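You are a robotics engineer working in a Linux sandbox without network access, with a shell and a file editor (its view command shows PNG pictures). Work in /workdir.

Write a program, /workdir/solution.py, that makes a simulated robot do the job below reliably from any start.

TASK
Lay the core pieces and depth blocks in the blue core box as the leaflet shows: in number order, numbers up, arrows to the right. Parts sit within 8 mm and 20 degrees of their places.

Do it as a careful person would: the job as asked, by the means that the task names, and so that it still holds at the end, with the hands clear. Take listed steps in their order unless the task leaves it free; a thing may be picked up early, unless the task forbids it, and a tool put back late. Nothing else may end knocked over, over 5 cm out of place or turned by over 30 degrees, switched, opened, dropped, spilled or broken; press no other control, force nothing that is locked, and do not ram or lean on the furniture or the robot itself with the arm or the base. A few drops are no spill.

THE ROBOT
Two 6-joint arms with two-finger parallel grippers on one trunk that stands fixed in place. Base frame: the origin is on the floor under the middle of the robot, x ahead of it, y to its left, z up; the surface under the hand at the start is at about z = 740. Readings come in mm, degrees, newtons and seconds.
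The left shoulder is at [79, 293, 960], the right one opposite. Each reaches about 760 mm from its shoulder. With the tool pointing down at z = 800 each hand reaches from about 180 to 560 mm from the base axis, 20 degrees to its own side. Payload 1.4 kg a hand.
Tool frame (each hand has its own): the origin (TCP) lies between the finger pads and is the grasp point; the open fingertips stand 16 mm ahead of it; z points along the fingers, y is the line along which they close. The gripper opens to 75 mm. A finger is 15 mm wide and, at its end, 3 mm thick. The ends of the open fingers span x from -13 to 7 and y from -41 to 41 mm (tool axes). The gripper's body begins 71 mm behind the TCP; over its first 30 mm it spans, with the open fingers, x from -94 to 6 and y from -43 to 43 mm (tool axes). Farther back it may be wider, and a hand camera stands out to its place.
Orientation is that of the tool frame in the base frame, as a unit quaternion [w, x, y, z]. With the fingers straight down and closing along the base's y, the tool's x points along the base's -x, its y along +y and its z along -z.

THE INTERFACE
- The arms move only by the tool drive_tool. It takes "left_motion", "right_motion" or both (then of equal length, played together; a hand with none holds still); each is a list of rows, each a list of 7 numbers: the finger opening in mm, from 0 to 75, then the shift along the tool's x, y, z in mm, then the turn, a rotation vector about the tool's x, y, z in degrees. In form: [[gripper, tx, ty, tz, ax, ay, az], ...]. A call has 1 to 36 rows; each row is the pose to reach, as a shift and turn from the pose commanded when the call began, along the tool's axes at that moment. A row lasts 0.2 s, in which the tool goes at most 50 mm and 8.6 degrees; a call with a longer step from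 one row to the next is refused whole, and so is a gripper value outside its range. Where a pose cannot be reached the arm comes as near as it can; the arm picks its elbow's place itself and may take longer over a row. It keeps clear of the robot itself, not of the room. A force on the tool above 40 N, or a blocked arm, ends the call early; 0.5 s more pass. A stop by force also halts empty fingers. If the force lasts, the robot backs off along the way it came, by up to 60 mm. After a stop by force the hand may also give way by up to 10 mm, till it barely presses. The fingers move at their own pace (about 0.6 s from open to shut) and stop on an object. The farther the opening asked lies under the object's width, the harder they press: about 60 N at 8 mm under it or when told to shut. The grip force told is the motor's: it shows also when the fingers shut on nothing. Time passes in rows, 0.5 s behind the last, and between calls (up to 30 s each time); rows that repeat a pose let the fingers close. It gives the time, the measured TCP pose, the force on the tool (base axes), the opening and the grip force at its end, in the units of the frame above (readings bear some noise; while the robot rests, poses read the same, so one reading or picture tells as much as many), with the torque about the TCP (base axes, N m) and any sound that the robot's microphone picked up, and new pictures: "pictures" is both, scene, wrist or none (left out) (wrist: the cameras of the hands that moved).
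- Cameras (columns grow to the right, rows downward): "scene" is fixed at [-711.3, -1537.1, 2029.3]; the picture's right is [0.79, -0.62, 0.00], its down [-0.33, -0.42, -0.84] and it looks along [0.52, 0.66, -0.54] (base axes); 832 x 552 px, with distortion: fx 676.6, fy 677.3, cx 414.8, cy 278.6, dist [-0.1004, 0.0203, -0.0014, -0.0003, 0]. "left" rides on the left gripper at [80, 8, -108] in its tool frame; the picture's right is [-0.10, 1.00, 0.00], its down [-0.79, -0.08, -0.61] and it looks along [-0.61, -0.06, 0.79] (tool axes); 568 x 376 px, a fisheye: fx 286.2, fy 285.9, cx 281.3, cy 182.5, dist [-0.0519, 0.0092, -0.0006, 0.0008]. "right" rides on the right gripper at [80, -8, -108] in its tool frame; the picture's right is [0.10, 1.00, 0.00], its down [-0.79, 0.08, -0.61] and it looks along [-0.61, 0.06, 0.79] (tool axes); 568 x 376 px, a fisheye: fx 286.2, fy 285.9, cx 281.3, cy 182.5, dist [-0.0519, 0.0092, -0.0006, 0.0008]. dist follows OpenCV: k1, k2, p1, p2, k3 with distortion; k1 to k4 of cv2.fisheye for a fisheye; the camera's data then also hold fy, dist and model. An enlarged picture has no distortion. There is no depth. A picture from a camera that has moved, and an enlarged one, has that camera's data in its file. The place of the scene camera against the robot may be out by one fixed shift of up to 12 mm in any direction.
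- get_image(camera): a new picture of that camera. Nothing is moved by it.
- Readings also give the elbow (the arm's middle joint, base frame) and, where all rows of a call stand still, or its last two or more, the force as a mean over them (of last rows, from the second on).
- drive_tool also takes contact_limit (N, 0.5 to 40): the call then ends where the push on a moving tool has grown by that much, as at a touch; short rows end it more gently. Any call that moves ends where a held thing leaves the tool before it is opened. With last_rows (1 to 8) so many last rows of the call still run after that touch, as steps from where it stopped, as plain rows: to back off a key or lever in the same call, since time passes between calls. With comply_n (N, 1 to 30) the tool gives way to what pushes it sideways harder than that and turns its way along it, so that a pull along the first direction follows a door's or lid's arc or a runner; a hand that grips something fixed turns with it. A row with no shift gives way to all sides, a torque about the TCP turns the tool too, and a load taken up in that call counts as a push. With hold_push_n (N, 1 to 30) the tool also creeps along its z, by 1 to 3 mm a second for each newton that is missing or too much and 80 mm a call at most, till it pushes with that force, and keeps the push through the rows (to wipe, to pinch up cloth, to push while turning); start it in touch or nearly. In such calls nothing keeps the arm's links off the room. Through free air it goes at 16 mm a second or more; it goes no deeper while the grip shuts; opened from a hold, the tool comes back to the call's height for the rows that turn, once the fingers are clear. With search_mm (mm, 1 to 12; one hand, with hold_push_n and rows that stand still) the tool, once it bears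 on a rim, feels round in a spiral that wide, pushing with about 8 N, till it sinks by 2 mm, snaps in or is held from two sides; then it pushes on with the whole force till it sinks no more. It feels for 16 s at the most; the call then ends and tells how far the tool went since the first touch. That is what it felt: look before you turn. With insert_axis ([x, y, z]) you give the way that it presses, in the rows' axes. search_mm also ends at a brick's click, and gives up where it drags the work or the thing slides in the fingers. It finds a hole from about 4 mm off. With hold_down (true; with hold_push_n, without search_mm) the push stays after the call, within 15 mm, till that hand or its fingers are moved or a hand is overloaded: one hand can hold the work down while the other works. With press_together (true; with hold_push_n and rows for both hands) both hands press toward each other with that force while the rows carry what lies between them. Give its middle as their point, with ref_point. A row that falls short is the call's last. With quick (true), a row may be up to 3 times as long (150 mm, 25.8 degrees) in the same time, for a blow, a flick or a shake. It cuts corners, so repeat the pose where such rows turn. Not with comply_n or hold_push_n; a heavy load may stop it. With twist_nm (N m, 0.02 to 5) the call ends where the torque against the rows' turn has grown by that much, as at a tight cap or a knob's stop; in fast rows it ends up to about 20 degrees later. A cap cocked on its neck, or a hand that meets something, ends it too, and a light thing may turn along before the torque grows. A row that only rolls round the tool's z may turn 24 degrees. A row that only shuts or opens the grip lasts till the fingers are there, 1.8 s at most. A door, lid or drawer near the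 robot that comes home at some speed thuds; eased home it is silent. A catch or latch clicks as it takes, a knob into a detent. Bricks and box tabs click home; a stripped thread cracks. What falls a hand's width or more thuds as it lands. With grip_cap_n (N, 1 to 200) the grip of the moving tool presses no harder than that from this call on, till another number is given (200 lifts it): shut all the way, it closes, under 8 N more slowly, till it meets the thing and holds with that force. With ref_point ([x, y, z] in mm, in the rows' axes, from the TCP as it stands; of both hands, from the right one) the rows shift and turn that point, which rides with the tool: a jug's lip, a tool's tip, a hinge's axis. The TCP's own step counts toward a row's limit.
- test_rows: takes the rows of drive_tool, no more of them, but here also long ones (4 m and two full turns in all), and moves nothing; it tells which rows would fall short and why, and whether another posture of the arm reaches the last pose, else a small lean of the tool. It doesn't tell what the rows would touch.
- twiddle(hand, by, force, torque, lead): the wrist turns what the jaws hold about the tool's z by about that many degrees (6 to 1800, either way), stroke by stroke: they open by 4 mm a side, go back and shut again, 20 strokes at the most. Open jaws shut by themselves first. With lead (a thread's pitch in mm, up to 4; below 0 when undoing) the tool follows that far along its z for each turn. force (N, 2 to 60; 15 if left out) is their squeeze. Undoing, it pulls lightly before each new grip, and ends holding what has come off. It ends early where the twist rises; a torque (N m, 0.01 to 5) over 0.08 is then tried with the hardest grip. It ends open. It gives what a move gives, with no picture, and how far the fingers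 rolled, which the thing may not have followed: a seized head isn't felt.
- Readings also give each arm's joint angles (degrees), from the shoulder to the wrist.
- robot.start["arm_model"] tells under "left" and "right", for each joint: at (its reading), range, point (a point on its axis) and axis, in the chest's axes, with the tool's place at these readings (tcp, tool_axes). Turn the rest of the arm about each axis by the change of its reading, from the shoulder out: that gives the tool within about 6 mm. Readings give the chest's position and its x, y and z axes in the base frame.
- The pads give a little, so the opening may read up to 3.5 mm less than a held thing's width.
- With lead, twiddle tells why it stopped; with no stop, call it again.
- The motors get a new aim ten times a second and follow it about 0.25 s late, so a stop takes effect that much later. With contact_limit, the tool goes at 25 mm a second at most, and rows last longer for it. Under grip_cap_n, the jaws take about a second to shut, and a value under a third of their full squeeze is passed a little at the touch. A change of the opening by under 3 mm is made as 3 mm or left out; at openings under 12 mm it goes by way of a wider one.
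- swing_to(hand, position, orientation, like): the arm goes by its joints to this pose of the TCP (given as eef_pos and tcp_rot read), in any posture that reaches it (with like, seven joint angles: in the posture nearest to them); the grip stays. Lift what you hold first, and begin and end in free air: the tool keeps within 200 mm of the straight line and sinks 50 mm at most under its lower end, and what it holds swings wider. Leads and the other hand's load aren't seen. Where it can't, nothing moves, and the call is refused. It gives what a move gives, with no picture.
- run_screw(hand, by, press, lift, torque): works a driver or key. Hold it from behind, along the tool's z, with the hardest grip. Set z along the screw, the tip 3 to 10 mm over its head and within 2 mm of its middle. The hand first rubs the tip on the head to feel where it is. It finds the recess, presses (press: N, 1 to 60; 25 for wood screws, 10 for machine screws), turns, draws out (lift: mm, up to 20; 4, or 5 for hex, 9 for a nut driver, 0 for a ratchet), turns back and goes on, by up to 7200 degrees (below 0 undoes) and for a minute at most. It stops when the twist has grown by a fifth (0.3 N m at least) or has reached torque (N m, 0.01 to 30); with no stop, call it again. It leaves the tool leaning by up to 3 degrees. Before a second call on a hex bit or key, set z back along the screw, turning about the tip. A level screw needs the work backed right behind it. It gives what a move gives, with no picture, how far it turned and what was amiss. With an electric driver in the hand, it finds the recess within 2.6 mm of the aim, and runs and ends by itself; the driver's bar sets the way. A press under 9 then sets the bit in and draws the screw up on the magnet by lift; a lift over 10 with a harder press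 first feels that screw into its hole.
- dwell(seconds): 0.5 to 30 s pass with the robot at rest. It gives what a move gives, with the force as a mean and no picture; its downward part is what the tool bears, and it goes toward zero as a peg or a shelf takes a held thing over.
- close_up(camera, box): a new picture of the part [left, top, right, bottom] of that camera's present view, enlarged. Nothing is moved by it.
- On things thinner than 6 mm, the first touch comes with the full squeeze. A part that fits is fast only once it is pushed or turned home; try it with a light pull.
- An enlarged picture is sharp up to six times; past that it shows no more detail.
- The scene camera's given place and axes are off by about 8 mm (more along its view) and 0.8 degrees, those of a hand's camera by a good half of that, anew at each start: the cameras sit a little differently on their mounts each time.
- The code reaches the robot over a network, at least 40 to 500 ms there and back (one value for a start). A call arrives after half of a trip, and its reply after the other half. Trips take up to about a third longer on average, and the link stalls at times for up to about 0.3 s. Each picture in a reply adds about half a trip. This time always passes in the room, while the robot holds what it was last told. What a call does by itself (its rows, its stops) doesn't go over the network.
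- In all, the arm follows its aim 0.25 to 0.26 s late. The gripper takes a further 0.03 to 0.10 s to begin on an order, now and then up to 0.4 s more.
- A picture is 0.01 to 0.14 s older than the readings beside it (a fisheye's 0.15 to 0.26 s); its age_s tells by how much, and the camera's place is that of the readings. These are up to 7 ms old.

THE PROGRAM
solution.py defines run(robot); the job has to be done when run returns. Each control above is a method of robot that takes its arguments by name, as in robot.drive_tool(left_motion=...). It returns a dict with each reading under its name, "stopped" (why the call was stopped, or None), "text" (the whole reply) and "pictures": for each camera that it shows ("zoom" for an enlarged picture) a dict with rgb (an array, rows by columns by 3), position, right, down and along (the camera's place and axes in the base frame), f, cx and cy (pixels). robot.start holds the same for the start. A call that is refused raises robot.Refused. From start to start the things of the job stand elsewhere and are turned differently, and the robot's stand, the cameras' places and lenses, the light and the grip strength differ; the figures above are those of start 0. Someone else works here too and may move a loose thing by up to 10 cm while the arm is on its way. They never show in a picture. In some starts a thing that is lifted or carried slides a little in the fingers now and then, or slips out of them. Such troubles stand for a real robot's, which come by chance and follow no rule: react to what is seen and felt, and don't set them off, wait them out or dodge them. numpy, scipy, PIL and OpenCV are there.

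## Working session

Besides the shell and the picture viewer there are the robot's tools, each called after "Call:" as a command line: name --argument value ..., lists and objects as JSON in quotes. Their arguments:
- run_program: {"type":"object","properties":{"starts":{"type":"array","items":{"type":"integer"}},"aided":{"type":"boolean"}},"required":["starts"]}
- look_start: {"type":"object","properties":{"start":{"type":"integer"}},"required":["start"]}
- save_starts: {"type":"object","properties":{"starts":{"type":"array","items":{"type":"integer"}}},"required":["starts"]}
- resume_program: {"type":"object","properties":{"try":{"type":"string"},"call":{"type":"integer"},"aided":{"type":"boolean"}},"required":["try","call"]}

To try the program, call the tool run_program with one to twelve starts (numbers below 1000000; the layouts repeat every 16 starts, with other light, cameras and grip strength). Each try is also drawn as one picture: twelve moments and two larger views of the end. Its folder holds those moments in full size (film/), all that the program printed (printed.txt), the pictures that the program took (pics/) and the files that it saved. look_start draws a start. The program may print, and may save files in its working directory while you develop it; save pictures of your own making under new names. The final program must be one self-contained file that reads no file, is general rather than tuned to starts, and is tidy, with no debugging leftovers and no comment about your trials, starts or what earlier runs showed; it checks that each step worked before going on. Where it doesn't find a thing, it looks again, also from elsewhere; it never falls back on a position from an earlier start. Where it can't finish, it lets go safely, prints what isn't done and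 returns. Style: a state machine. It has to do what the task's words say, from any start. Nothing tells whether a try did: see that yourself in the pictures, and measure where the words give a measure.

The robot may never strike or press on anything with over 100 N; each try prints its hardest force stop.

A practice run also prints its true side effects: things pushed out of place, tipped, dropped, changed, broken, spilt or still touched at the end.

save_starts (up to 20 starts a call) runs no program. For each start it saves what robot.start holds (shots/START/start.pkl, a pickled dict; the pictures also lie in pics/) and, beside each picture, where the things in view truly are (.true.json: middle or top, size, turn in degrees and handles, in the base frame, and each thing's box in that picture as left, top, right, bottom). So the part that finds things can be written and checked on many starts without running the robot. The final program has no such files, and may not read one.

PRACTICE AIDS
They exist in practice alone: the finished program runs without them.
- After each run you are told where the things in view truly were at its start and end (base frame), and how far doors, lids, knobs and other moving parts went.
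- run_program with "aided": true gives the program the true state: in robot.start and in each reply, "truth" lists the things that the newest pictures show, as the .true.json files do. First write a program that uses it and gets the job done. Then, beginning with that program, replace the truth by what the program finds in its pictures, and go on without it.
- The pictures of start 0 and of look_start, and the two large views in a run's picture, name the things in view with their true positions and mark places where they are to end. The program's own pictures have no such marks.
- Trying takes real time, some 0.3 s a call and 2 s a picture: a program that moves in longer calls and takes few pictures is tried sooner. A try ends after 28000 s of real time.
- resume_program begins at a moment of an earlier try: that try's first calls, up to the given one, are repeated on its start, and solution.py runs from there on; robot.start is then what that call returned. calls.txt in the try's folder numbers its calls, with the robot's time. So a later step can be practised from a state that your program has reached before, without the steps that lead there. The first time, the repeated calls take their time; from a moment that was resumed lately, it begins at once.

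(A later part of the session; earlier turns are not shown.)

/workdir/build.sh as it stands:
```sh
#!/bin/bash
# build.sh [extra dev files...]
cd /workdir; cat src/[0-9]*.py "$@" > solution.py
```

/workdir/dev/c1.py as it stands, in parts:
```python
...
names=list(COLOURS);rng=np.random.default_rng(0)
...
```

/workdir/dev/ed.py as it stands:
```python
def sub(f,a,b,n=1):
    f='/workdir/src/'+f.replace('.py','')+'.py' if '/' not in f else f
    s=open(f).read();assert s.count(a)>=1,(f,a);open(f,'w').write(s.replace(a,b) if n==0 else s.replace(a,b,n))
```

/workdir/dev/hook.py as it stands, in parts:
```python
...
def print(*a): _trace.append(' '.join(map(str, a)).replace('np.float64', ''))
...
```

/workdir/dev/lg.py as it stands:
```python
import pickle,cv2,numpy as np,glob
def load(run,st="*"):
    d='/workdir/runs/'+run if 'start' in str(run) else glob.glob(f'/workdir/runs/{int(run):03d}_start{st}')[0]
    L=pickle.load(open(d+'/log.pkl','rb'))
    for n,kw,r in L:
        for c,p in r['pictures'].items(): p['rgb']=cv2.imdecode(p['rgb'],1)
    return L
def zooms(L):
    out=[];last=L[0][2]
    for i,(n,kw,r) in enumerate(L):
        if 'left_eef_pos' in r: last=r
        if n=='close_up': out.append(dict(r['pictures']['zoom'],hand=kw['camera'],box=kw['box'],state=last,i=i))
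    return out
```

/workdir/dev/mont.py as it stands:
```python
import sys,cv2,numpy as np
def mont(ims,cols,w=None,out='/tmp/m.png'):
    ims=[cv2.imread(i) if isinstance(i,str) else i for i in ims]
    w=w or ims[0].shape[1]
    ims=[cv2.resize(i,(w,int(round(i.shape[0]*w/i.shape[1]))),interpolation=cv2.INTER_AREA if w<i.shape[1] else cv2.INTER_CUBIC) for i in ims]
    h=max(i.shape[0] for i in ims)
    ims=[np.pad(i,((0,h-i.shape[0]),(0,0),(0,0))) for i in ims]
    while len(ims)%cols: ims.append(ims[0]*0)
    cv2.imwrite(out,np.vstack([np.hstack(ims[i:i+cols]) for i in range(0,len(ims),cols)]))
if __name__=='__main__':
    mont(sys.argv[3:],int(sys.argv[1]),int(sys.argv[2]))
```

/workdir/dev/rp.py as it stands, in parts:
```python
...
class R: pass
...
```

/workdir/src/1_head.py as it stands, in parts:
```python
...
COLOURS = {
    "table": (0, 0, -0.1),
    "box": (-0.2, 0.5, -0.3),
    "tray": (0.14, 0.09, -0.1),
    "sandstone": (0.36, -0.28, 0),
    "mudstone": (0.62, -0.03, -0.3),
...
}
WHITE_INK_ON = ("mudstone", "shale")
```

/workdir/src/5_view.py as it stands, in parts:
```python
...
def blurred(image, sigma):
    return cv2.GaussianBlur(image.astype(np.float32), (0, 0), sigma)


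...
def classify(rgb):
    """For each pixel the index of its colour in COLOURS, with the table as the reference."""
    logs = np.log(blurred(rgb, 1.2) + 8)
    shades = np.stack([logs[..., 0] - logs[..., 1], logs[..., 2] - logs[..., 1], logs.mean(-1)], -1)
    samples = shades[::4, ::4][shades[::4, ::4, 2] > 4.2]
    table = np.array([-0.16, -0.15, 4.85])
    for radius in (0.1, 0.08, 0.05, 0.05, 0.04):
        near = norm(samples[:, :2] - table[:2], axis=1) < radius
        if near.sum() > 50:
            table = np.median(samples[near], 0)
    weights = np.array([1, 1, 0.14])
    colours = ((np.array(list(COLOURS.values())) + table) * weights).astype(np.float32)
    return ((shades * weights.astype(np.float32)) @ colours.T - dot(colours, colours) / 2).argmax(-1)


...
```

```bash
cd /workdir; cat src/9_job.py; cat dev/c2.py; cat dev/c1.py
```

```text
# ----------------------------------------------------------------------------- the job

TOUCH = 14.0
PUSH = 25.0
OVER_END_WALL = 31.0
TRIES_PER_PART = 20
# Shift and turn up to which a part counts as in its place: when just laid, and later on.
WELL_LAID = (5.2, 10.0)
IN_PLACE = (6.2, 15.0)


def halves(holder):
    """The middles of the holder's two halves, at the height of the parts."""
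    return apply(holder.pose, np.array([(60, 0, 25.0), (-60, 0, 25.0)]))


class State(Enum):
    SURVEY = auto()
    CHOOSE = auto()
    RELOCATE = auto()
    SEARCH = auto()
    APPROACH = auto()
    GRASP = auto()
    CARRY = auto()
    DIVERT = auto()
    LOWER = auto()
    SHIFT = auto()
    RELEASE = auto()
    INSPECT = auto()
    FINISH = auto()
    DONE = auto()


class Job:
    """The state machine: each state is the method of its name, which gives the next state."""

    def __init__(self, robot):
        self.robot = robot
        self.arms = [Arm(robot, "left"), Arm(robot, "right")]
        self.site = Site(self.arms)
        self.parts = [Part(*entry) for entry in LEAFLET]
        self.planner = Planner(self.site, self.parts)
        self.tries = dict.fromkeys(self.parts, 0)
        self.laid, self.doubted, self.given_up = set(), set(), set()
        self.located, self.astray, self.relocations = True, [], 0
        self.parked = set()
        self.inspected = False
        self.part = None
        self.move = None
        self.holding = False
        self.setbacks = 0
        self.berth = None

    def run(self):
        state, refusals = State.SURVEY, 0
        while state is not State.DONE:
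            try:
                state = getattr(self, state.name.lower())()
            except self.robot.Refused as refusal:
                print(f"A call was refused: {refusal}")
                refusals += 1
                if refusals > 8:
                    return self.report()
                state = State.DIVERT if self.holding else State.FINISH if refusals > 5 else state

    # Moving and looking.

    def travel_height(self):
        tops = [apply(part.pose, part.corners)[:, 2].max() for part in self.parts
                if part.pose is not None and not (self.holding and part is self.part)]
        return max(tops + [TABLE + 60]) + 58

    def travel(self, arm, tool):
        """Go there; if something stops the arm, try a higher way. Tells whether it arrived."""
        for higher in (0, 30, 60):
            if arm.travel(tool, self.travel_height() + higher):
                return True
            if self.holding and not self.has_part():
                break
        return False

    def park(self, arm):
        rest = pose((250, 490 * arm.sign, TABLE + 220)) @ turned(z=35 * arm.sign) @ DOWN
        if arm not in self.parked and self.travel(arm, rest):
            self.parked.add(arm)

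    def go(self, arm, tool):
        """Bring the tool there, with the other arm out of the way."""
        for other in self.arms:
            if other is not arm:
                self.park(other)
        self.parked.discard(arm)
        return self.travel(arm, tool)

    def go_to_see(self, arms, point, distance, headings=(0, 90, -90), slope=8):
        """Bring the camera of the arm that does it best over the point; gives that arm, or None."""
        choices = [(*self.planner.viewpoint(arm, point, distance, headings, slope), arm) for arm in arms]
        tool, cost, arm = min(choices, key=lambda choice: choice[1] - choice[2].sign * point[1] / 1000)
        if not self.holding:
            arm.opening = 75.0
        return arm if np.isfinite(cost) and self.go(arm, tool) else None

    def find_holder(self, arms, holder, near, moved=False):
        """Look for the box or a tray from high up, first over that point and then round it."""
        for shift in ((0, 0), (0, 90), (0, -90), (-80, 0), (80, 0), (0, 180), (0, -180)):
            arm = self.go_to_see(arms, np.r_[near + shift, TABLE], 370, (0,))
            if arm is not None and self.site.discover(self.take_view(arm), holder, self.parts, moved):
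                return True
        print(f"The {holder.colour} was not found.")
        return False

    def take_view(self, arm):
        if self.holding:
            self.part.put(arm.tool @ inv(self.move.grip))
        return View(arm, arm.picture(WIDE))

    def look(self, arm, wanted=None):
        """Take a picture and bring all it shows up to date, above all the wanted part. Tells whether it showed."""
        view = self.take_view(arm)
        self.located, self.astray = self.site.locate(view, self.parts)
        if not self.located:
            return False
        finder = Finder(view, self.site.found, self.parts)
        if self.holding:
            tool = view.pose @ inv(arm.camera_mount(arm.error))
            sighting = finder.measure_held(wanted, tool, tool @ inv(self.move.grip))
            if sighting.score > THERE:
                finder.accept(sighting)
                self.move.grip = inv(sighting.pose) @ tool
        elif wanted is not None and wanted.pose is not None:
            finder.confirm(wanted)
        for part in self.parts:
            if part is not wanted and part.pose is not None and not finder.track(part):
                self.doubted.add(part)
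        finder.search(thorough=wanted is not None and wanted.pose is None)
        self.doubted -= {part for part in self.parts if part.sighted_in is view}
        return wanted is None or wanted.sighted_in is view

    def unsure(self):
        return [part for part in self.parts
                if (part.pose is None or part in self.doubted) and part not in self.given_up]

    def offset(self, part):
        """Shift and turn of the part from its place in the leaflet, in the box's axes."""
        return twist(inv(self.site.box.seat_pose(ROWS[part.row], part.along)) @ part.pose)

    def is_home(self, part):
        if part.pose is None:
            return False
        shift, turn = IN_PLACE if part in self.laid or self.tries[part] > 5 else WELL_LAID
        offset = self.offset(part)
        return norm(offset[:3]) < shift and norm(offset[3:]) < turn

    def lies_at(self, part, target, holder):
        """Whether the part is seated so near the target that it need not leave its channel."""
        return (part.holder is holder and norm(part.pose[:3, 3] - target[:3, 3]) < 15
                and part.pose[:3, 0] @ target[:3, 0] > 0.95)

    def has_part(self):
        return abs(self.move.arm.gap - self.move.width + 1) < 6

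    def reached(self, tool, tolerance):
        """Whether the tool has got to that pose; if not, plans avoid the pose from now on."""
        arm = self.move.arm
        miss = difference(tool, arm.tool)
        if max(norm(miss[:3]), norm(miss[3:])) > tolerance:
            self.planner.failures[arm].append(tool)
            return False
        return True

    def count_try(self, part):
        """Tells whether the part is worth another try."""
        self.tries[part] += 1
        if self.tries[part] > TRIES_PER_PART:
            self.given_up.add(part)
        return part not in self.given_up

    def dropped(self):
        """The part has left the fingers somewhere under the hand."""
        print(f"The {self.part.name} slipped out of the hand.")
        arm = self.move.arm
        self.holding = False
        self.part.put(None)
        self.part.last_seen = arm.tool[:3, 3]
        arm.set_fingers(self.move.width + 2 * RELEASE_PLAY)
        return State.CHOOSE

    def set_back(self):
        """Something went amiss with the part in hand: try once more, then put it down elsewhere."""
        self.setbacks += 1
        return State.DIVERT if self.setbacks % 2 == 0 else State.CARRY

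    def set_down(self, tool):
        """Slide the part along just over its seat, pushing back a neighbour that lies too near, and seat it."""
        arm = self.move.arm
        arm.move(shifted(z=2) @ tool, tool, contact_limit=PUSH)
        arm.settle(tool, 1.2, contact_limit=TOUCH)
        self.reached(tool, 6)
        return State.RELEASE

    def release_tool(self, where):
        """The tool's pose for letting the part go there."""
        tool = where @ self.move.grip
        return shifted(z=self.planner.headroom(self.part, tool, self.move.width)) @ tool

    def report(self):
        undone = [part.name for part in self.parts if not self.is_home(part)]
        print("Not in place: " + ", ".join(undone) if undone else "All parts lie in the box as the leaflet shows.")

    # What to move next.

    def best_move(self, part, homeward):
        return (self.planner.plan(part, part.pose, homeward)
                or self.planner.plan(part, part.pose, homeward, slack=SLACK))

    def next_move(self, waiting):
        """The first waiting part with its move, or what has to be moved before it."""
        planner, box, part = self.planner, self.site.box, waiting[0]
        home = planner.home(part)
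        if not self.lies_at(part, home, box) and planner.berth(part, home, box, True) is None:
            # A stranger goes first; between two rightful neighbours, the later one makes room.
            blockers = planner.touching(part, home) or [part]
            blocker = min(blockers, key=lambda other: (self.is_home(other), other.along < part.along))
            return blocker, self.best_move(blocker, False)
        if part.row == len(ROWS) - 1:
            # The last free channel is about to be filled: what needs it as a resting place goes first.
            for later in waiting[1:]:
                move = planner.plan(later, later.pose)
                if move is not None and (later.holder is box or not move.final) and lean_of(later.pose) < 12:
                    move = planner.plan(later, later.pose, False)
                    if move is not None and move.cost < 30:
                        return later, move
        move = self.best_move(part, True)
        loose = [other for other in planner.touching(part, part.pose) if other.holder is None]
        return (loose[0], self.best_move(loose[0], False)) if move is None and loose else (part, move)

    # The states.

    def survey(self):
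        """Find the box and the trays, and learn how each camera sits on its hand."""
        site = self.site
        site.forget()
        for arm, own_tray in zip(self.arms, site.holders[1:]):
            if not self.find_holder([arm], site.box, np.array([420, 30 * arm.sign])):
                return State.FINISH
            for along in (30, 0, 60):
                point = apply(site.box.pose, np.array([-along * arm.sign, -10, 15.0]))[0]
                if self.go_to_see([arm], point, 270, (0,), 32):
                    site.locate(self.take_view(arm), self.parts)
                    if site.learn_fingers(View(arm, arm.picture(FINGERTIPS))):
                        break
            if not self.find_holder([arm], own_tray, np.array([420, 340 * arm.sign])):
                return State.FINISH
            for point in halves(own_tray):
                if self.go_to_see([arm], point, 230, (90, -90)):
                    self.look(arm)
        return State.CHOOSE

    def choose(self):
        """Take up the first part of the leaflet that is not in its place, or what is in its way."""
        if self.astray:
            return State.RELOCATE
        if self.unsure():
            return State.SEARCH
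        self.laid = {part for part in self.parts if self.is_home(part)}
        waiting = [part for part in self.parts if part not in self.laid | self.given_up]
        if not waiting:
            return State.FINISH if self.inspected else State.INSPECT
        self.inspected = False
        if not self.count_try(waiting[0]):
            return State.CHOOSE
        self.part, self.move = self.next_move(waiting)
        if self.move is None:
            self.doubted.add(self.part)
            return State.CHOOSE
        return State.APPROACH

    def relocate(self):
        """Find the holders again that no longer show where they were; if that has not helped, start afresh."""
        astray, self.astray = self.astray, []
        self.relocations += 1
        if self.relocations % 2 == 0 and not self.holding:
            return State.SURVEY
        for holder in astray:
            self.find_holder([self.move.arm] if self.holding else self.arms, holder, holder.pose[:2, 3], moved=True)
        return self.set_back() if self.holding else State.CHOOSE

    def search(self):
        """Look for a doubted or lost part where it was last, then farther and farther from there."""
        part, doubted = self.unsure()[0], set(self.doubted)
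        if part.last_seen is None:
            trays = sorted(self.site.holders[1:], key=lambda tray: sum(other.holder is tray for other in self.parts))
            likely = [point for tray in trays for point in halves(tray)]
        else:
            likely = [np.r_[part.last_seen[:2], TABLE + 25]]
        spots = grid((240, 360, 480, 600), np.arange(-600, 601, 150), [TABLE + 25]).reshape(-1, 3)
        stops = [(point, headings) for headings in ((90, -90), (0,)) for point in likely]
        stops += [(spot, (0, 90, -90)) for spot in sorted(spots, key=lambda spot: norm(spot - likely[0]))]
        for point, headings in stops:
            arm = self.go_to_see(self.arms, point, 230, headings)
            found = arm is not None and self.look(arm, part)
            self.doubted &= doubted
            if found or (not self.located and self.count_try(part)):
                return State.CHOOSE
        self.given_up.add(part)
        return State.CHOOSE

    def approach(self):
        """Hover over the part and see that it still lies as planned for."""
        part, move, arm = self.part, self.move, self.move.arm
        expected, was_home = part.pose, self.is_home(part)
        plays = np.array([7, 5.5, 4.5, RELEASE_PLAY])
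        clear = [min(1, self.planner.clearance(part, expected @ move.grip, move.width + 2 * play)) for play in plays]
        arm.opening = move.width + 2 * plays[np.argmax(clear >= np.max(clear) - 0.2)]
        if not (self.go(arm, shifted(z=HOVER) @ expected @ move.grip) and self.look(arm, part)):
            return State.CHOOSE
        change = difference(part.pose, expected)
        as_planned = norm(change[:3]) < 8 and norm(change[3:]) < 7 and self.is_home(part) == was_home
        return State.GRASP if as_planned else State.CHOOSE

    def grasp(self):
        """Go down round the part, shut the fingers, and check that it is between them."""
        part, move, arm = self.part, self.move, self.move.arm
        tool = part.pose @ move.grip
        arm.move(shifted(z=HOVER - 12) @ tool, tool, contact_limit=TOUCH)
        if norm(difference(tool, arm.tool)[:3]) < 6:
            arm.settle(tool, contact_limit=TOUCH)
        if self.reached(tool, 4):
            opening = arm.opening
            arm.set_fingers(0)
            if self.has_part():
                self.holding, self.setbacks, part.guessed = True, 0, False
                slip = twist(inv(tool) @ arm.tool)
                move.grip = move.grip @ pose(slip[:3] * (1, 0, 1), slip[3:] * (1, 1, 0))
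                return State.SHIFT if self.lies_at(part, move.target, move.holder) else State.CARRY
            self.planner.failures[arm].append(tool)
            arm.set_fingers(opening)
        arm.move(shifted(z=HOVER) @ arm.tool)
        self.look(arm, part)
        return State.CHOOSE

    def carry(self):
        """Bring the part over its channel, and measure it in the fingers and its neighbours below."""
        part, move, arm = self.part, self.move, self.move.arm
        self.go(arm, shifted(z=HOVER) @ move.target @ move.grip)
        for _ in range(3):
            if not self.has_part():
                return self.dropped()
            measured = self.look(arm, part)
            possible = self.planner.adapt(part, move)
            self.berth = self.planner.berth(part, move.target, move.holder, move.final)
            if self.setbacks >= 6:
                self.berth = self.berth or Berth(move.target, move.target, move.target)
                return State.LOWER
            if not self.located:
                return State.RELOCATE
            if self.berth is None or not possible:
                self.setbacks += 1
                return State.DIVERT
            hover = shifted(z=HOVER) @ self.berth.entry @ move.grip
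            miss = difference(hover, arm.tool)
            if measured and norm(miss[:3]) < 20 and norm(miss[3:]) < 7:
                return State.LOWER
            arm.move(shifted(z=12) @ hover, hover)
        return self.set_back() if move.final else State.LOWER

    def divert(self):
        """Choose a free channel for the part in hand instead of the place that it was meant for."""
        move, part = self.move, self.part
        self.doubted |= set(self.planner.touching(part, move.target))
        self.planner.shunned.append(move.target[:3, 3])
        self.move = self.planner.plan(part, move.arm.tool @ inv(move.grip), False, move, SLACK) or move
        return State.CARRY

    def lower(self):
        """Let the part down clear of its neighbour and of the end wall, then slide it to its place."""
        arm = self.move.arm
        final = self.release_tool(self.berth.final)
        entry, passage = (shifted(*where[:3, 3] - self.berth.final[:3, 3]) @ final
                          for where in (self.berth.entry, self.berth.passage))
        legs = [([shifted(z=HOVER - 6) @ entry, shifted(z=3) @ entry], TOUCH)]
        if norm(entry - passage) > 0.5:
            over_wall = shifted(z=OVER_END_WALL)
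            legs = [([shifted(z=HOVER - 6) @ entry, over_wall @ entry], TOUCH), ([over_wall @ passage], PUSH),
                    ([shifted(z=3) @ passage], TOUCH)]
        for waypoints, limit in legs:
            arm.move(*waypoints, contact_limit=limit)
            if not self.has_part():
                return self.dropped()
            if difference(waypoints[-1], arm.tool)[2] < -5:
                return self.set_back() if self.setbacks < 6 else State.RELEASE
        return self.set_down(final)

    def shift(self):
        """Slide or roll the part without taking it out of its channel."""
        arm, target = self.move.arm, self.move.target
        self.berth = Berth(target, target, target)
        final = self.release_tool(target)
        arm.move(shifted(z=5) @ arm.tool, shifted(z=5) @ final, contact_limit=PUSH)
        return self.set_down(final) if self.has_part() else self.dropped()

    def release(self):
        """Let go, rise, and see how the part lies."""
        part, move, arm = self.part, self.move, self.move.arm
        arm.set_fingers(move.width + 2 * RELEASE_PLAY)
        part.put(self.berth.final, move.holder)
        part.last_seen = part.pose[:3, 3]
        self.holding, self.relocations = False, 0
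        self.planner.shunned.clear()
        self.doubted.add(part)
        arm.move(shifted(z=HOVER) @ arm.tool, step=12)
        self.look(arm, part)
        return State.CHOOSE

    def inspect(self):
        """See every part once more; one that does not show in its place is looked at more closely."""
        self.doubted = set(self.parts)
        for along in (-115, 0, 115):
            arm = self.go_to_see(self.arms, apply(self.site.box.pose, np.array([along, 0, 30.0]))[0], 230, (90, -90))
            if arm is not None:
                self.look(arm)
        self.inspected = True
        return State.CHOOSE

    def finish(self):
        for arm in self.arms:
            self.park(arm)
        self.report()
        return State.DONE


def run(robot):
    Job(robot).run()
from dv import *
out=pickle.load(open('col.pkl','rb'));R=np.vstack(list(out.values()));names=list(COLOURS);y=R[:,6].astype(int)
def rgb(s):
    g=s[:,2]-(s[:,0]+s[:,1])/3;return np.exp(np.c_[g+s[:,0],g,g+s[:,1]])-8
def sh(v,knee,off,top):
    u=((v-knee)/(top-knee)).clip(0,.995);v=np.minimum(v,knee)+(top-knee)*-np.log(1-u);l=np.log(v+off);return np.c_[l[:,0]-l[:,1],l[:,2]-l[:,1],l.mean(1)]
V,T=rgb(R[:,:3]),rgb(R[:,3:6])
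ok=~((y==0)&(R[:,7]!=0))
def ev(knee,off,top,w,show=False):
    rel=sh(V,knee,off,top)-sh(T,knee,off,top);C=np.array([np.median(rel[ok&(y==i)],0) for i in range(11)]);W=np.array([1,1,w])
    lab=(((rel[:,None]-C)*W)**2).sum(-1).argmin(1)
    acc=[np.mean(lab[ok&(y==i)]==i) for i in range(11)];worst=[];k=0
    for n,r in out.items():
        s=slice(k,k+len(r));k+=len(r)
        for side in(0,1):
            worst.append([np.mean(lab[s][m]==i) if (m:=(y[s]==i)&(r[:,8]==side)&ok[s]).sum()>5 else 1 for i in range(11)])
    print(knee,off,top,w,(np.array(acc)*100).round().astype(int),(np.min(worst,0)*100).round().astype(int))
    if show: print(dict(zip(names,C.astype(float).round(2).tolist())))
for knee,top in((254,999),(200,258),(170,258),(140,258),(170,266),(140,270),(100,270)):
    for w in (.14,): ev(knee,8,top,w)
for w in(.05,.08,.11,.18): ev(170,8,258,w)
ev(170,2,258,.11);ev(170,8,258,.11,True)
# gather labelled colour samples from runs
from rp import *
out={}
def shades_of(rgb):
    logs = np.log(blurred(rgb, 1.2) + 8)
    shades = np.stack([logs[..., 0] - logs[..., 1], logs[..., 2] - logs[..., 1], logs.mean(-1)], -1)
    samples = shades[::4, ::4][shades[::4, ::4, 2] > 4.2]
    table = np.array([-0.16, -0.15, 4.85])
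    for radius in (0.1, 0.08, 0.05, 0.05, 0.04):
        near = norm(samples[:, :2] - table[:2], axis=1) < radius
        if near.sum() > 50: table = np.median(samples[near], 0)
    return shades,table,near.mean()
names=list(COLOURS);rng=np.random.default_rng(0)
try: out=pickle.load(open('col.pkl','rb'))
except Exception: pass
for name in sys.argv[1:]:
    run=both(name);rows=[]
    for n in run[1][4::5]:
        c=n[0];job,arm,w=restore(run,c);v=job.take_view(arm)
        if not job.site.locate(v,job.parts)[0]: continue
        sh,tb,share=shades_of(v.rgb);known=[p for p in job.parts if p.pose is not None and not p.guessed];obs=job.site.found+known
        def add(P,label,k):
            if not len(P): return
            px=v.project(P);px=px[rng.permutation(len(px))[:k]];s=lookup(sh,px);l=v.labels[px[:,1].round().astype(int),px[:,0].round().astype(int)]
            rows.append(np.c_[s,np.tile(tb,(len(s),1)),np.full(len(s),names.index(label)),l,np.full(len(s),arm.side=='right'),np.full(len(s),c),np.full(len(s),share)])
        for p in known:
            if p.holder is None or p is w or norm(p.pose[:3,3]-v.eye)>330: continue
            P=apply(p.pose,p.surface);A=p.areas@p.pose[:3,:3].T;f=dot(unit(A),unit(v.eye-P))
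            S=p.surface;ink=(abs(S[:,0])<23)&(abs(S[:,1])<13)&(S[:,2]>10) if not p.is_block else (S[:,2]>22.5)&(abs(S[:,0])<6.5)&(abs(S[:,1])<15.5)
            P=P[(f>rng.uniform(0.25,1,len(f)))&~ink]
            if len(P): P=P[v.sees(P,[o for o in obs if o is not p])]
            add(P,p.material,40)
        for h in job.site.found:
            ch=rng.choice(h.channels,200);dy=rng.uniform(-33,33,200);z=h.seat-RADIUS+np.clip(abs(dy)-12,0,14.1)
            P=apply(h.pose,np.c_[rng.uniform(-1,1,200)*(h.half_length-4),ch+dy,z+.5]);P=P[v.sees(P,obs)];add(P,h.colour,60)
        P=np.c_[rng.uniform(200,560,300),rng.uniform(-520,520,300),np.full(300,TABLE+.5)];P=P[np.all([h.distance(P,20.)>12 for h in job.site.found],0)];P=P[v.sees(P,obs)];add(P,'table',60)
    out[name]=np.vstack(rows).astype(np.float32);R=out[name]
    for side in (0,1):
        r=R[R[:,8]==side]
        print(name,side,np.median(r[:,3:6],0).round(2).tolist(),' '.join('%s %.0f'%(m[:4],100*np.mean(r[r[:,6]==i,7]==i)) for i,m in enumerate(names) if (r[:,6]==i).any()),flush=True)
pickle.dump(out,open('col.pkl','wb'))
```

```bash
cd /workdir/dev; cat > c3.py <<'E'
from dv import *
out=pickle.load(open('col.pkl','rb'));R=np.vstack(list(out.values()));names=list(COLOURS);y=R[:,6].astype(int)
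print(list(out))
def rgb(s):
    g=s[:,2]-(s[:,0]+s[:,1])/3;return np.exp(np.c_[g+s[:,0],g,g+s[:,1]])-8
def sh(v,knee,off,top):
    u=((v-knee)/(top-knee)).clip(0,.995);v=np.minimum(v,knee)+(top-knee)*-np.log(1-u);l=np.log(v+off);return np.c_[l[:,0]-l[:,1],l[:,2]-l[:,1],l.mean(1)]
V,T=rgb(R[:,:3]),rgb(R[:,3:6])
ok=~((y==0)&(R[:,7]!=0))
grp=np.concatenate([np.full(len(r),2*i)+r[:,8] for i,r in enumerate(out.values())]).astype(int)
def report(lab,tag):
    acc=[np.mean(lab[ok&(y==i)]==i) for i in range(11)]
    worst=[[np.mean(lab[m]==i) if (m:=(y==i)&(grp==g)&ok).sum()>5 else 1 for i in range(11)] for g in set(grp)]
    print(tag,(np.array(acc)*100).round().astype(int),(np.min(worst,0)*100).round().astype(int))
def lvq(knee,top,w,extra):
    rel=(sh(V,knee,8,top)-sh(T,knee,8,top))*np.array([1,1,w])
    cls=list(range(11))+[names.index(e) for e in extra]
    C=np.array([np.median(rel[ok&(y==i)],0) for i in cls])
    for k,e in enumerate(extra):
        m=ok&(y==names.index(e));b=V[m].max(1)>np.percentile(V[m].max(1),85);C[11+k]=np.median(rel[m][b],0)
    cls=np.array(cls)
    f=lambda C:cls[((rel[:,None]-C)**2).sum(-1).argmin(1)]
    report(f(C),f'{knee} {top} {w} {extra}')
    return C/np.array([1,1,w]),f(C)
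for knee,top in ((254,999),(170,266),(170,258),(150,262)):
    for w in (.14,.1):
        lvq(knee,top,w,[]);C,lab=lvq(knee,top,w,['yellow','orange'])
    print(C.round(2).tolist())
for g in sorted(set(grp)):
    s=''
    for i in (8,9,5,3):
        m=(grp==g)&(y==i);b=V[m].max(1)>np.percentile(V[m].max(1),60);s+=' %s %s'%(names[i][:3],np.median(V[m][b],0).round().astype(int))
    print(list(out)[g//2],g%2,np.median(T[grp==g],0).round().astype(int),s)
E
python c3.py
```

```text
['011_start0', '011_start7', '012_start6', '013_start17', '013_start18', '013_start20', '014_start21', '014_start24', '014_start25', '014_start26', '014_start27', '014_start28']
254 999 0.14 [] [100  98  86  99  98  91  99  99  91  85  97] [99 88 69 97 94 64 92 89 48  0 85]
254 999 0.14 ['yellow', 'orange'] [100  98  86  99  98  91  99  99  92  89  97] [99 88 69 97 94 64 92 89 61  0 85]
254 999 0.1 [] [100  98  89  99  98  92  99  99  91  85  97] [99 88 73 97 92 64 93 89 48  0 85]
254 999 0.1 ['yellow', 'orange'] [100  98  89  99  98  92  99  99  92  89  97] [99 88 73 97 92 64 93 89 61  0 85]
[[0.0, 0.0, 0.0], [-0.17, 0.47, -0.32], [0.14, 0.09, 0.04], [0.36, -0.28, -0.08], [0.62, -0.03, -0.41], [0.18, 0.03, 0.27], [0.13, 0.14, -0.62], [-0.41, -0.34, -0.26], [0.3, -0.81, 0.07], [0.69, -0.53, -0.17], [0.49, 0.23, 0.28], [0.25, -0.78, 0.15], [0.61, -0.5, -0.02]]
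170 266 0.14 [] [100  98  86  99  99  93  99  99  93  93  97] [98 88 70 97 95 72 92 89 76 48 89]
170 266 0.14 ['yellow', 'orange'] [100  98  86  99  99  93  99  99  93  92  97] [98 88 70 97 95 72 92 89 76 48 89]
170 266 0.1 [] [100  98  89  99  98  95  99  99  93  93  97] [98 88 73 96 95 75 93 89 76 48 89]
170 266 0.1 ['yellow', 'orange'] [100  98  89  99  98  95  99  99  93  92  97] [98 88 73 96 95 75 93 89 76 48 89]
[[-0.0, -0.0, 0.0], [-0.17, 0.47, -0.32], [0.14, 0.09, 0.04], [0.38, -0.28, -0.08], [0.62, -0.03, -0.41], [0.19, 0.01, 0.29], [0.13, 0.14, -0.62], [-0.42, -0.34, -0.26], [0.4, -0.86, 0.15], [0.75, -0.53, -0.14], [0.62, 0.25, 0.35], [0.5, -0.89, 0.31], [0.98, -0.5, 0.1]]
170 258 0.14 [] [100  98  86  98  99  89  99  99  92  93  97] [98 88 70 95 95 75 92 89 59 52 89]
170 258 0.14 ['yellow', 'orange'] [100  98  86  98  99  89  99  99  93  91  97] [98 88 70 95 95 75 92 89 77 52 89]
170 258 0.1 [] [100  98  88  98  99  91  99  99  92  93  97] [98 88 74 94 95 78 93 89 59 48 89]
170 258 0.1 ['yellow', 'orange'] [100  98  88  98  99  91  99  99  93  90  97] [98 88 74 94 95 78 93 89 77 48 89]
[[-0.0, -0.0, 0.0], [-0.17, 0.47, -0.32], [0.14, 0.09, 0.04], [0.38, -0.28, -0.08], [0.62, -0.03, -0.41], [0.19, 0.01, 0.29], [0.13, 0.15, -0.62], [-0.42, -0.34, -0.26], [0.43, -0.87, 0.16], [0.76, -0.53, -0.13], [0.64, 0.25, 0.36], [0.66, -0.94, 0.37], [1.16, -0.5, 0.16]]
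150 262 0.14 [] [100  98  85  98  99  89  99  99  94  94  96] [97 88 70 92 95 62 92 89 80 62 89]
150 262 0.14 ['yellow', 'orange'] [100  98  85  98  99  89  99  99  94  93  96] [97 88 70 92 95 62 92 89 80 62 89]
150 262 0.1 [] [100  98  88  98  99  91  99  99  94  94  96] [97 88 74 92 96 69 93 89 79 62 89]
150 262 0.1 ['yellow', 'orange'] [100  98  88  98  99  91  99  99  94  93  96] [97 88 74 92 96 69 93 89 79 62 89]
[[-0.0, -0.0, 0.0], [-0.16, 0.48, -0.32], [0.14, 0.09, 0.04], [0.39, -0.28, -0.07], [0.63, -0.03, -0.41], [0.2, -0.01, 0.32], [0.14, 0.15, -0.62], [-0.43, -0.35, -0.26], [0.46, -0.9, 0.19], [0.78, -0.53, -0.11], [0.69, 0.26, 0.39], [0.6, -0.97, 0.39], [1.17, -0.49, 0.16]]
011_start0 0 [129 153 130]  yel [252 226  96] ora [-9223372036854775808 -9223372036854775808 -9223372036854775808] lim [216 212 187] san [206 169 106]
011_start0 1 [139 159 134]  yel [253 220  82] ora [230 128  53] lim [223 212 185] san [201 159  99]
011_start7 0 [132 155 130]  yel [245 219  89] ora [228 137  66] lim [216 212 184] san [192 156  96]
numpy/_core/fromnumeric.py:3860: RuntimeWarning: Mean of empty slice.
  return _methods._mean(a, axis=axis, dtype=dtype,
numpy/_core/_methods.py:136: RuntimeWarning: invalid value encountered in divide
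  ret = um.true_divide(
/workdir/dev/c3.py:32: RuntimeWarning: invalid value encountered in cast
  m=(grp==g)&(y==i);b=V[m].max(1)>np.percentile(V[m].max(1),60);s+=' %s %s'%(names[i][:3],np.median(V[m][b],0).round().astype(int))
Traceback (most recent call last):
  File "/workdir/dev/c3.py", line 32, in <module>
    m=(grp==g)&(y==i);b=V[m].max(1)>np.percentile(V[m].max(1),60);s+=' %s %s'%(names[i][:3],np.median(V[m][b],0).round().astype(int))
                                    ~~~~~~~~~~~~~^^^^^^^^^^^^^^^^
IndexError: index -1 is out of bounds for axis 0 with size 0
```

```bash
cd /workdir/dev; cat > c4.py <<'E'
exec(open('c3.py').read().split('def report')[0])
for g in sorted(set(grp)):
    s=''
    for i in (8,9,5,3):
        m=(grp==g)&(y==i)
        if m.sum()<6: s+=' '*18;continue
        b=V[m].max(1)>=np.percentile(V[m].max(1),60);s+=' %s %s'%(names[i][:3],np.median(V[m][b],0).round().astype(int))
    print(list(out)[g//2],g%2,np.median(T[grp==g],0).round().astype(int),s)
E
python c4.py
```

```text
['011_start0', '011_start7', '012_start6', '013_start17', '013_start18', '013_start20', '014_start21', '014_start24', '014_start25', '014_start26', '014_start27', '014_start28']
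011_start0 0 [129 153 130]  yel [252 226  96]                   lim [216 212 187] san [206 169 106]
011_start0 1 [139 159 134]  yel [253 220  82] ora [230 128  53] lim [223 212 185] san [201 159  99]
011_start7 0 [132 155 130]  yel [245 219  89] ora [228 137  66] lim [216 212 184] san [192 156  96]
011_start7 1 [137 154 127]  yel [219 178  65]                   lim [219 205 175] san [181 140  84]
012_start6 0 [131 147 119]  yel [254 210  72] ora [254 141  66] lim [218 203 173] san [193 149  89]
012_start6 1 [124 139 116]  yel [234 195  70] ora [157  86  46] lim [205 192 166] san [163 126  76]
013_start17 0 [129 151 129]  yel [255 227  80] ora [255 158  78] lim [242 233 207] san [201 161 102]
013_start17 1 [112 127 109]                                      lim [209 193 172] san [154 118  74]
013_start18 0 [140 167 142]  yel [254 226  72] ora [255 158  76] lim [245 242 214] san [217 177 111]
013_start18 1 [118 135 113]                                      lim [204 191 166] san [207 164 103]
013_start20 0 [132 156 136]  yel [254 243 105] ora [254 186 107] lim [246 242 223] san [214 174 113]
013_start20 1 [135 157 134]  yel [236 201  87]                   lim [228 221 194] san [194 157  99]
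014_start21 0 [126 140 120]  yel [221 173  49] ora [244 140  70] lim [221 204 180] san [190 146  91]
014_start21 1 [121 147 131]  yel [215 186  64]                   lim [204 203 187] san [187 153 101]
014_start24 0 [120 144 123]  yel [233 199  73] ora [241 155  75] lim [220 216 192] san [190 156  99]
014_start24 1 [135 153 130]  yel [249 205  65] ora [225 125  59] lim [217 205 180] san [199 158  98]
014_start25 0 [134 157 133]  yel [253 218  74] ora [223 164 102] lim [251 252 235] san [237 199 131]
014_start25 1 [145 173 148]  yel [255 254 141] ora [246 178 107] lim [241 243 225] san [221 184 118]
014_start26 0 [140 159 136]                    ora [201 147  79] lim [235 227 204] san [208 165 103]
014_start26 1 [122 142 120]  yel [231 212  94] ora [211 128  71] lim [233 225 201] san [209 168 105]
014_start27 0 [148 171 149]  yel [248 223  87] ora [241 189 125] lim [226 225 219] san [211 173 112]
014_start27 1 [138 154 131]  yel [240 219 107] ora [238 138  72] lim [239 229 208] san [221 174 113]
014_start28 0 [124 142 124]                    ora [236 131  62] lim [217 204 183] san [194 152  98]
014_start28 1 [125 144 130]  yel [239 201  76] ora [226 130  74] lim [198 187 174] san [186 147  98]
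```

```bash
cd /workdir/dev; cat > c5.py <<'E'
exec(open('c3.py').read().split('def lvq')[0])
from scipy.optimize import minimize
from scipy.special import logsumexp
rng=np.random.default_rng(0)
for knee,top,w in((170,266,.11),(160,264,.11)):
    W=np.array([1,1,w]);rel=(sh(V,knee,8,top)-sh(T,knee,8,top))*W
    C0=np.array([np.median(rel[ok&(y==i)],0) for i in range(11)])
    f=lambda C:((rel[:,None]-C)**2).sum(-1).argmin(1)
    report(f(C0),'med')
    idx=np.concatenate([rng.choice(np.nonzero(m)[0],60) for g in set(grp) for i in range(11) if (m:=(y==i)&(grp==g)&ok).sum()>5]);X=rel[idx];Y=y[idx];G=np.arange(len(idx))//60
    def loss(c):
        C=np.vstack([C0[:1],c.reshape(10,3)]);z=-((X[:,None]-C)**2).sum(-1)/.006;p=np.exp(z[np.arange(len(X)),Y]-logsumexp(z,1))
        e=1-p.reshape(-1,60).mean(1);return (e**2).sum()+e.sum()*.2+2*((C-C0)**2).sum()
    r=minimize(loss,C0[1:].ravel(),method='L-BFGS-B',options=dict(maxiter=40));C=np.vstack([C0[:1],r.x.reshape(10,3)])
    report(f(C),'opt');print(dict(zip(names,(C/W).round(2).tolist())))
E
python c5.py
```

```text
['011_start0', '011_start7', '012_start6', '013_start17', '013_start18', '013_start20', '014_start21', '014_start24', '014_start25', '014_start26', '014_start27', '014_start28']
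med [100  98  88  99  99  94  99  99  93  93  97] [98 88 73 96 95 75 94 89 76 48 89]
opt [100  99  87  99  99  96  98  99  98  97  98] [98 96 70 93 96 71 91 89 90 88 92]
{'table': [-0.0, -0.0, 0.0], 'box': [-0.04, 0.38, -0.56], 'tray': [0.09, 0.11, 0.76], 'sandstone': [0.33, -0.18, -0.66], 'mudstone': [0.56, 0.01, -0.74], 'limestone': [0.23, -0.05, 0.43], 'shale': [0.12, 0.23, -0.93], 'green': [-0.41, -0.33, -0.32], 'yellow': [0.35, -0.76, 0.15], 'orange': [0.71, -0.44, -0.42], 'pink': [0.6, 0.23, 0.31]}
med [100  98  88  98  99  93  99  99  94  94  97] [98 88 73 95 95 73 94 89 79 52 89]
opt [100  99  87  99  99  96  98  99  98  97  99] [98 93 71 92 96 71 91 89 90 88 94]
{'table': [-0.0, -0.0, 0.0], 'box': [-0.05, 0.4, -0.56], 'tray': [0.09, 0.1, 0.78], 'sandstone': [0.37, -0.18, -0.79], 'mudstone': [0.55, 0.0, -0.87], 'limestone': [0.23, -0.05, 0.36], 'shale': [0.12, 0.24, -0.92], 'green': [-0.41, -0.34, -0.28], 'yellow': [0.38, -0.77, 0.17], 'orange': [0.74, -0.47, -0.21], 'pink': [0.6, 0.23, 0.33]}
```

```bash
cd /workdir/dev; cat > c6.py <<'E'
exec(open('c3.py').read().split('def lvq')[0])
W=np.array([1,1,.11]);rel=(sh(V,170,8,266)-sh(T,170,8,266))*W
f=lambda C:((rel[:,None]-np.array(C)*W)**2).sum(-1).argmin(1)
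C=[(0,0,0),(-.17,.47,-.3),(.14,.09,.05),(.35,-.23,-.2),(.6,-.03,-.45),(.2,0,.3),(.13,.16,-.6),(-.42,-.34,-.25),(.35,-.77,.15),(.7,-.46,-.2),(.6,.24,.3)]
report(f(C),'hand')
C[3]=(.34,-.21,-.4);report(f(C),'hand');C[9]=(.69,-.45,-.3);C[4]=(.58,0,-.6);report(f(C),'hand')
C[1]=(-.12,.44,-.4);C[2]=(.12,.1,.2);C[6]=(.13,.18,-.7);report(f(C),'hand')
E
python c6.py
```

```text
['011_start0', '011_start7', '012_start6', '013_start17', '013_start18', '013_start20', '014_start21', '014_start24', '014_start25', '014_start26', '014_start27', '014_start28']
hand [100  98  91  99  98  93  98  99  97  96  98] [98 86 75 94 95 72 91 89 88 71 92]
hand [100  98  91  99  98  93  98  99  97  96  98] [98 86 75 94 95 72 91 89 88 71 92]
hand [100  98  91  99  99  93  98  99  97  97  98] [98 86 75 94 96 72 91 89 88 88 92]
hand [100  98  90  99  99  95  97  99  97  97  98] [98 91 74 94 96 75 89 89 88 88 92]
```

```bash
cd /workdir/dev; cat > c7.py <<'E'
exec(open('c3.py').read().split('def report')[0])
for g in sorted(set(grp)):
    t=np.unique(R[grp==g][:,[3,4,5,10]],axis=0);print(list(out)[g//2],g%2,len(t),np.percentile(t,[0,50,100],axis=0).T.round(2).tolist())
E
python c7.py; cat dv.py; cat rp.py; ls ../shots ../runs
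```

```text
['011_start0', '011_start7', '012_start6', '013_start17', '013_start18', '013_start20', '014_start21', '014_start24', '014_start25', '014_start26', '014_start27', '014_start28']
011_start0 0 6 [[-0.16, -0.16, -0.16], [-0.16, -0.15, -0.15], [4.93, 4.98, 5.03], [0.26, 0.34, 0.36]]
011_start0 1 15 [[-0.13, -0.13, -0.11], [-0.17, -0.16, -0.15], [4.93, 5.02, 5.09], [0.15, 0.31, 0.41]]
011_start7 0 9 [[-0.15, -0.15, -0.15], [-0.18, -0.16, -0.16], [4.88, 4.96, 5.02], [0.22, 0.31, 0.39]]
011_start7 1 7 [[-0.12, -0.11, -0.1], [-0.19, -0.18, -0.17], [4.78, 4.99, 5.08], [0.17, 0.3, 0.38]]
012_start6 0 9 [[-0.12, -0.12, -0.11], [-0.2, -0.19, -0.19], [4.86, 4.94, 4.99], [0.21, 0.32, 0.37]]
012_start6 1 14 [[-0.12, -0.11, -0.09], [-0.19, -0.17, -0.16], [4.73, 4.9, 5.03], [0.16, 0.36, 0.65]]
013_start17 0 8 [[-0.15, -0.14, -0.12], [-0.15, -0.15, -0.13], [4.78, 4.94, 5.15], [0.14, 0.28, 0.44]]
013_start17 1 4 [[-0.12, -0.12, -0.1], [-0.14, -0.14, -0.13], [4.7, 4.82, 4.93], [0.25, 0.34, 0.45]]
013_start18 0 10 [[-0.17, -0.16, -0.15], [-0.16, -0.15, -0.14], [5.02, 5.08, 5.2], [0.16, 0.28, 0.35]]
013_start18 1 5 [[-0.13, -0.13, -0.12], [-0.17, -0.16, -0.16], [4.8, 4.86, 4.91], [0.35, 0.38, 0.39]]
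013_start20 0 7 [[-0.17, -0.15, -0.13], [-0.14, -0.13, -0.12], [4.98, 5.0, 5.24], [0.14, 0.26, 0.4]]
013_start20 1 5 [[-0.16, -0.15, -0.14], [-0.16, -0.15, -0.15], [4.92, 5.01, 5.11], [0.26, 0.31, 0.34]]
014_start21 0 6 [[-0.12, -0.1, -0.1], [-0.16, -0.15, -0.14], [4.8, 4.91, 4.93], [0.14, 0.26, 0.41]]
014_start21 1 7 [[-0.18, -0.18, -0.18], [-0.13, -0.11, -0.11], [4.77, 4.95, 4.99], [0.14, 0.33, 0.39]]
014_start24 0 6 [[-0.17, -0.17, -0.16], [-0.16, -0.15, -0.14], [4.83, 4.92, 5.07], [0.3, 0.38, 0.63]]
014_start24 1 9 [[-0.14, -0.13, -0.12], [-0.17, -0.16, -0.15], [4.92, 4.99, 5.07], [0.23, 0.32, 0.37]]
014_start25 0 7 [[-0.16, -0.14, -0.13], [-0.18, -0.15, -0.15], [4.84, 5.0, 5.23], [0.13, 0.31, 0.45]]
014_start25 1 8 [[-0.16, -0.16, -0.15], [-0.15, -0.14, -0.14], [5.06, 5.11, 5.17], [0.19, 0.26, 0.41]]
014_start26 0 25 [[-0.13, -0.12, -0.11], [-0.16, -0.15, -0.14], [4.88, 5.02, 5.11], [0.17, 0.27, 0.49]]
014_start26 1 5 [[-0.15, -0.14, -0.13], [-0.17, -0.17, -0.16], [4.79, 4.91, 5.12], [0.18, 0.27, 0.37]]
014_start27 0 9 [[-0.15, -0.14, -0.13], [-0.14, -0.14, -0.13], [4.79, 5.1, 5.23], [0.21, 0.31, 0.55]]
014_start27 1 7 [[-0.11, -0.11, -0.09], [-0.16, -0.15, -0.14], [4.92, 5.02, 5.21], [0.15, 0.35, 0.55]]
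014_start28 0 4 [[-0.13, -0.13, -0.11], [-0.14, -0.13, -0.13], [4.82, 4.94, 5.03], [0.2, 0.3, 0.59]]
014_start28 1 8 [[-0.14, -0.13, -0.12], [-0.1, -0.1, -0.09], [4.85, 4.96, 5.01], [0.2, 0.29, 0.37]]
import sys;sys.path.insert(0,'/workdir')
from solution import *
from builtins import print
import pickle,time,json,glob
from mont import mont
from lg import load,zooms
np.set_printoptions(suppress=True,precision=1,linewidth=200)
def draw(view,bodies,k=2,txt=''):
    im=cv2.resize(view.rgb[...,::-1],None,fx=k,fy=k,interpolation=cv2.INTER_CUBIC)
    m=cv2.resize(view.free,None,fx=k,fy=k);cv2.drawContours(im,cv2.findContours((m>.5).astype(np.uint8),cv2.RETR_LIST,cv2.CHAIN_APPROX_SIMPLE)[0],-1,(0,255,255))
    bodies=[b for b in bodies if b.pose is not None]
    for b in bodies:
        P,D=view.edges(b,b.pose,[o for o in bodies if o is not b or isinstance(b,Holder)])
        for u in (view.project(P)+.5)*k-.5: cv2.circle(im,tuple((u*8).round().astype(int).tolist()),8,(255,0,255) if isinstance(b,Holder) else (0,255,0) if b.holder else (0,0,255),-1,cv2.LINE_AA,3)
    cv2.putText(im,txt,(5,25),0,.8,(0,0,255),2)
    return im
def yaw(T): return np.degrees(np.arctan2(T[1,0],T[0,0]))
def desc(p):
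    if p.pose is None: return p.mark+':?'
    T=p.pose;return '%s:%s y%.0f r%.0f p%.0f%s'%(p.mark,T[:3,3].round(1),yaw(T),np.degrees(np.arctan2(T[2,1],T[2,2])),np.degrees(np.arcsin(T[2,0])),('' if p.holder else ' LOOSE')+' GUESS'*int(p.guessed))
from dv import *
class R: pass
def restore(run,call):
    """Job as it was before the look whose picture is that call."""
    L=load(run) if isinstance(run,str) else run[0]; N=pickle.load(open(f'/workdir/runs/{run}/notes.pkl','rb')) if isinstance(run,str) else run[1]
    n=[n for n in N if n[0]<=call][-1]
    r=R();r.start=L[0][2];job=Job(r);s=job.site
    s.state,s.covariance=n[2].copy(),n[3].copy();s.placed=[s.holders[i] for i in n[4]]
    for a in job.arms:
        a.reply=[x[2] for x in L[:call] if 'left_eef_pos' in x[2]][-1];a.error=s.state[s.slots[a]];a.knows_fingers=s.covariance[s.slots[a][12],s.slots[a][12]]<4
        a.picture=lambda box:L[call][2]['pictures']['zoom']
    for h in s.placed:
        x,y,w=s.state[s.slots[h]];h.pose=pose((x,y,TABLE),(0,0,w))
    for p,(rest,h) in zip(job.parts,n[5]): p.rest=rest;p.holder=None if h is None else s.holders[h]
    arm=job.arms[n[1]=='right']
    for i,p in enumerate(job.parts): p.guessed=n[8][i] if len(n)>8 else (p.pose is not None and lean_of(p.pose)>80)
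    if n[6] is not None:
        job.holding=True;job.part=job.parts[n[6][0]];job.move=Move(0,arm,n[6][1],42,None,None,True)
    w=n[7]
    if isinstance(w,tuple): w=n[6][0] if n[6] is not None else None
    return job,arm,None if w is None else job.parts[w]
def both(run): return load(run),pickle.load(open(f'/workdir/runs/{run}/notes.pkl','rb'))
if __name__=='__main__':
    run=both(sys.argv[1]);ims=[]
    for c in map(int,sys.argv[2:]):
        job,arm,w=restore(run,c);before={p:desc(p) for p in job.parts};t=time.time();v=job.take_view(arm);job.take_view=lambda a:v;ok=job.look(arm,w)
        print(c,'FAIL' if not job.located else ok,'doubt',[p.mark for p in job.doubted],'%.1fs'%(time.time()-t),'; '.join(desc(p) for p in job.parts if p.sighted_in is not None or (p.pose is None and before[p]!=desc(p))))
        ims.append(draw(v,job.site.found+job.parts,2 if len(sys.argv)<5 else 1.25,str(c)))
    mont(ims,1 if len(sys.argv)<5 else 2)
../runs:
002_start2
003_start2
004_start0
005_start0
006_start0
007_start0
007_start14
007_start3
008_start6
009_start0
009_start6
010_start0
011_start0
011_start2
011_start6
011_start7
012_start2
012_start6
013_start17
013_start18
013_start20
013_start21
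014_start21
014_start24
014_start25
014_start26
014_start27
014_start28
015_start26

../shots:
0
1
10
100
101
102
103
104
105
106
107
108
109
11
110
111
112
113
114
115
116
117
118
119
12
13
14
15
2
3
4
5
6
7
8
9
```

```bash
cd /workdir/dev; cat > e1.py <<'E'
from ed import sub
sub('5_view','''    logs = np.log(blurred(rgb, 1.2) + 8)
''','''    values = blurred(rgb, 1.2)
    # The cameras flatten highlights, which would make bright colours look pale.
    highlights = ((values - 170) / 96).clip(0)
    logs = np.log(np.minimum(values, 170) - 96 * np.log(1 - highlights) + 8)
''')
sub('5_view','[-0.16, -0.15, 4.85]','[-0.15, -0.16, 4.95]')
sub('5_view','(0.1, 0.08, 0.05, 0.05, 0.04)','(0.12, 0.08, 0.05, 0.05, 0.04)')
sub('5_view','[1, 1, 0.14]','[1, 1, 0.11]')
s=open('/workdir/src/1_head.py').read()
a=s.index('    "table": (0');b=s.index('}\nWHITE_INK')
s=s[:a]+'''    "table": (0, 0, 0),
    "box": (-0.17, 0.47, -0.3),
    "tray": (0.14, 0.09, 0.05),
    "sandstone": (0.34, -0.22, -0.3),
    "mudstone": (0.58, 0, -0.6),
    "limestone": (0.2, 0, 0.3),
    "shale": (0.13, 0.16, -0.6),
    "green": (-0.42, -0.34, -0.25),
    "yellow": (0.35, -0.77, 0.15),
    "orange": (0.69, -0.45, -0.3),
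    "pink": (0.6, 0.24, 0.3),
'''+s[b:]
open('/workdir/src/1_head.py','w').write(s)
E
cat ed.py; python e1.py; cd ..; ./build.sh dev/hook.py; cd dev
cat > c8.py <<'E'
from dv import *
for f in sorted(glob.glob('../shots/*/start.pkl')):
    S=pickle.load(open(f,'rb'));s=''
    for c in('left','right'):
        rgb=S['pictures'][c]['rgb'][:200,84:484];logs=np.log(blurred(rgb,1.2)+8);sh=np.stack([logs[...,0]-logs[...,1],logs[...,2]-logs[...,1],logs.mean(-1)],-1);sa=sh[::2,::2][sh[::2,::2,2]>4.2]
        t=np.array([-.15,-.16,4.95])
        for r in (0.12, 0.08, 0.05, 0.05, 0.04):
            near=norm(sa[:,:2]-t[:2],axis=1)<r
            if near.sum()>50:t=np.median(sa[near],0)
        if near.mean()<.12 or norm(t[:2]-(-.14,-.15))>.06: print(f,c,t.round(2).tolist(),round(near.mean(),2))
E
python c8.py
```

```text
def sub(f,a,b,n=1):
    f='/workdir/src/'+f.replace('.py','')+'.py' if '/' not in f else f
    s=open(f).read();assert s.count(a)>=1,(f,a);open(f,'w').write(s.replace(a,b) if n==0 else s.replace(a,b,n))
../shots/10/start.pkl right [-0.07999999821186066, -0.17000000178813934, 5.03000020980835] 0.31
../shots/103/start.pkl left [-0.1599999964237213, -0.07000000029802322, 4.989999771118164] 0.44
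../shots/103/start.pkl right [-0.17000000178813934, -0.09000000357627869, 5.019999980926514] 0.5
../shots/105/start.pkl right [-0.23999999463558197, -0.07000000029802322, 4.960000038146973] 0.15
../shots/106/start.pkl left [-0.1899999976158142, -0.10999999940395355, 5.099999904632568] 0.15
../shots/106/start.pkl right [-0.20000000298023224, -0.10000000149011612, 4.980000019073486] 0.31
../shots/107/start.pkl left [-0.07999999821186066, -0.17000000178813934, 4.840000152587891] 0.23
../shots/107/start.pkl right [-0.07000000029802322, -0.1899999976158142, 5.130000114440918] 0.38
../shots/108/start.pkl left [-0.09000000357627869, -0.20999999344348907, 4.679999828338623] 0.27
../shots/113/start.pkl left [-0.18000000715255737, -0.09000000357627869, 4.940000057220459] 0.21
../shots/114/start.pkl left [-0.05999999865889549, -0.18000000715255737, 4.960000038146973] 0.42
../shots/116/start.pkl left [-0.09000000357627869, -0.1899999976158142, 4.869999885559082] 0.29
../shots/118/start.pkl left [-0.07999999821186066, -0.2199999988079071, 4.920000076293945] 0.38
../shots/12/start.pkl left [-0.09000000357627869, -0.20000000298023224, 4.96999979019165] 0.28
../shots/2/start.pkl left [-0.07999999821186066, -0.1899999976158142, 4.929999828338623] 0.37
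../shots/9/start.pkl left [-0.1899999976158142, -0.05999999865889549, 4.920000076293945] 0.26
../shots/9/start.pkl right [-0.14000000059604645, -0.07000000029802322, 4.980000019073486] 0.11
```

```bash
cd /workdir/dev; cat t3b.py; nproc; (nohup python t3b.py 0 1 2 3 4 5 6 7 8 9 10 11 12 13 14 15 > /tmp/t3b.txt 2>&1 &)
```

```text
from t3 import *
for st in map(int,sys.argv[1:]):
    job=world(st);t=time.time();out=[]
    while job.choose() is State.APPROACH and len(out)<40:
        m=job.move;p=job.part;U=m.target@m.grip
        out.append('%s:%s%.1f%s'%(p.mark,m.arm.side[0],m.cost,('r%.0f'%job_r if abs(job_r:=twist(inv(job.planner.home(p))@m.target)[3])>1 else '') if m.final else '>'+'BLR'[job.site.holders.index(m.holder)]));p.put(m.target,m.holder)
    print(st,'%.0fs'%(time.time()-t),len(out),sum(map(job.is_home,job.parts)),' '.join(out),flush=True)
2
```

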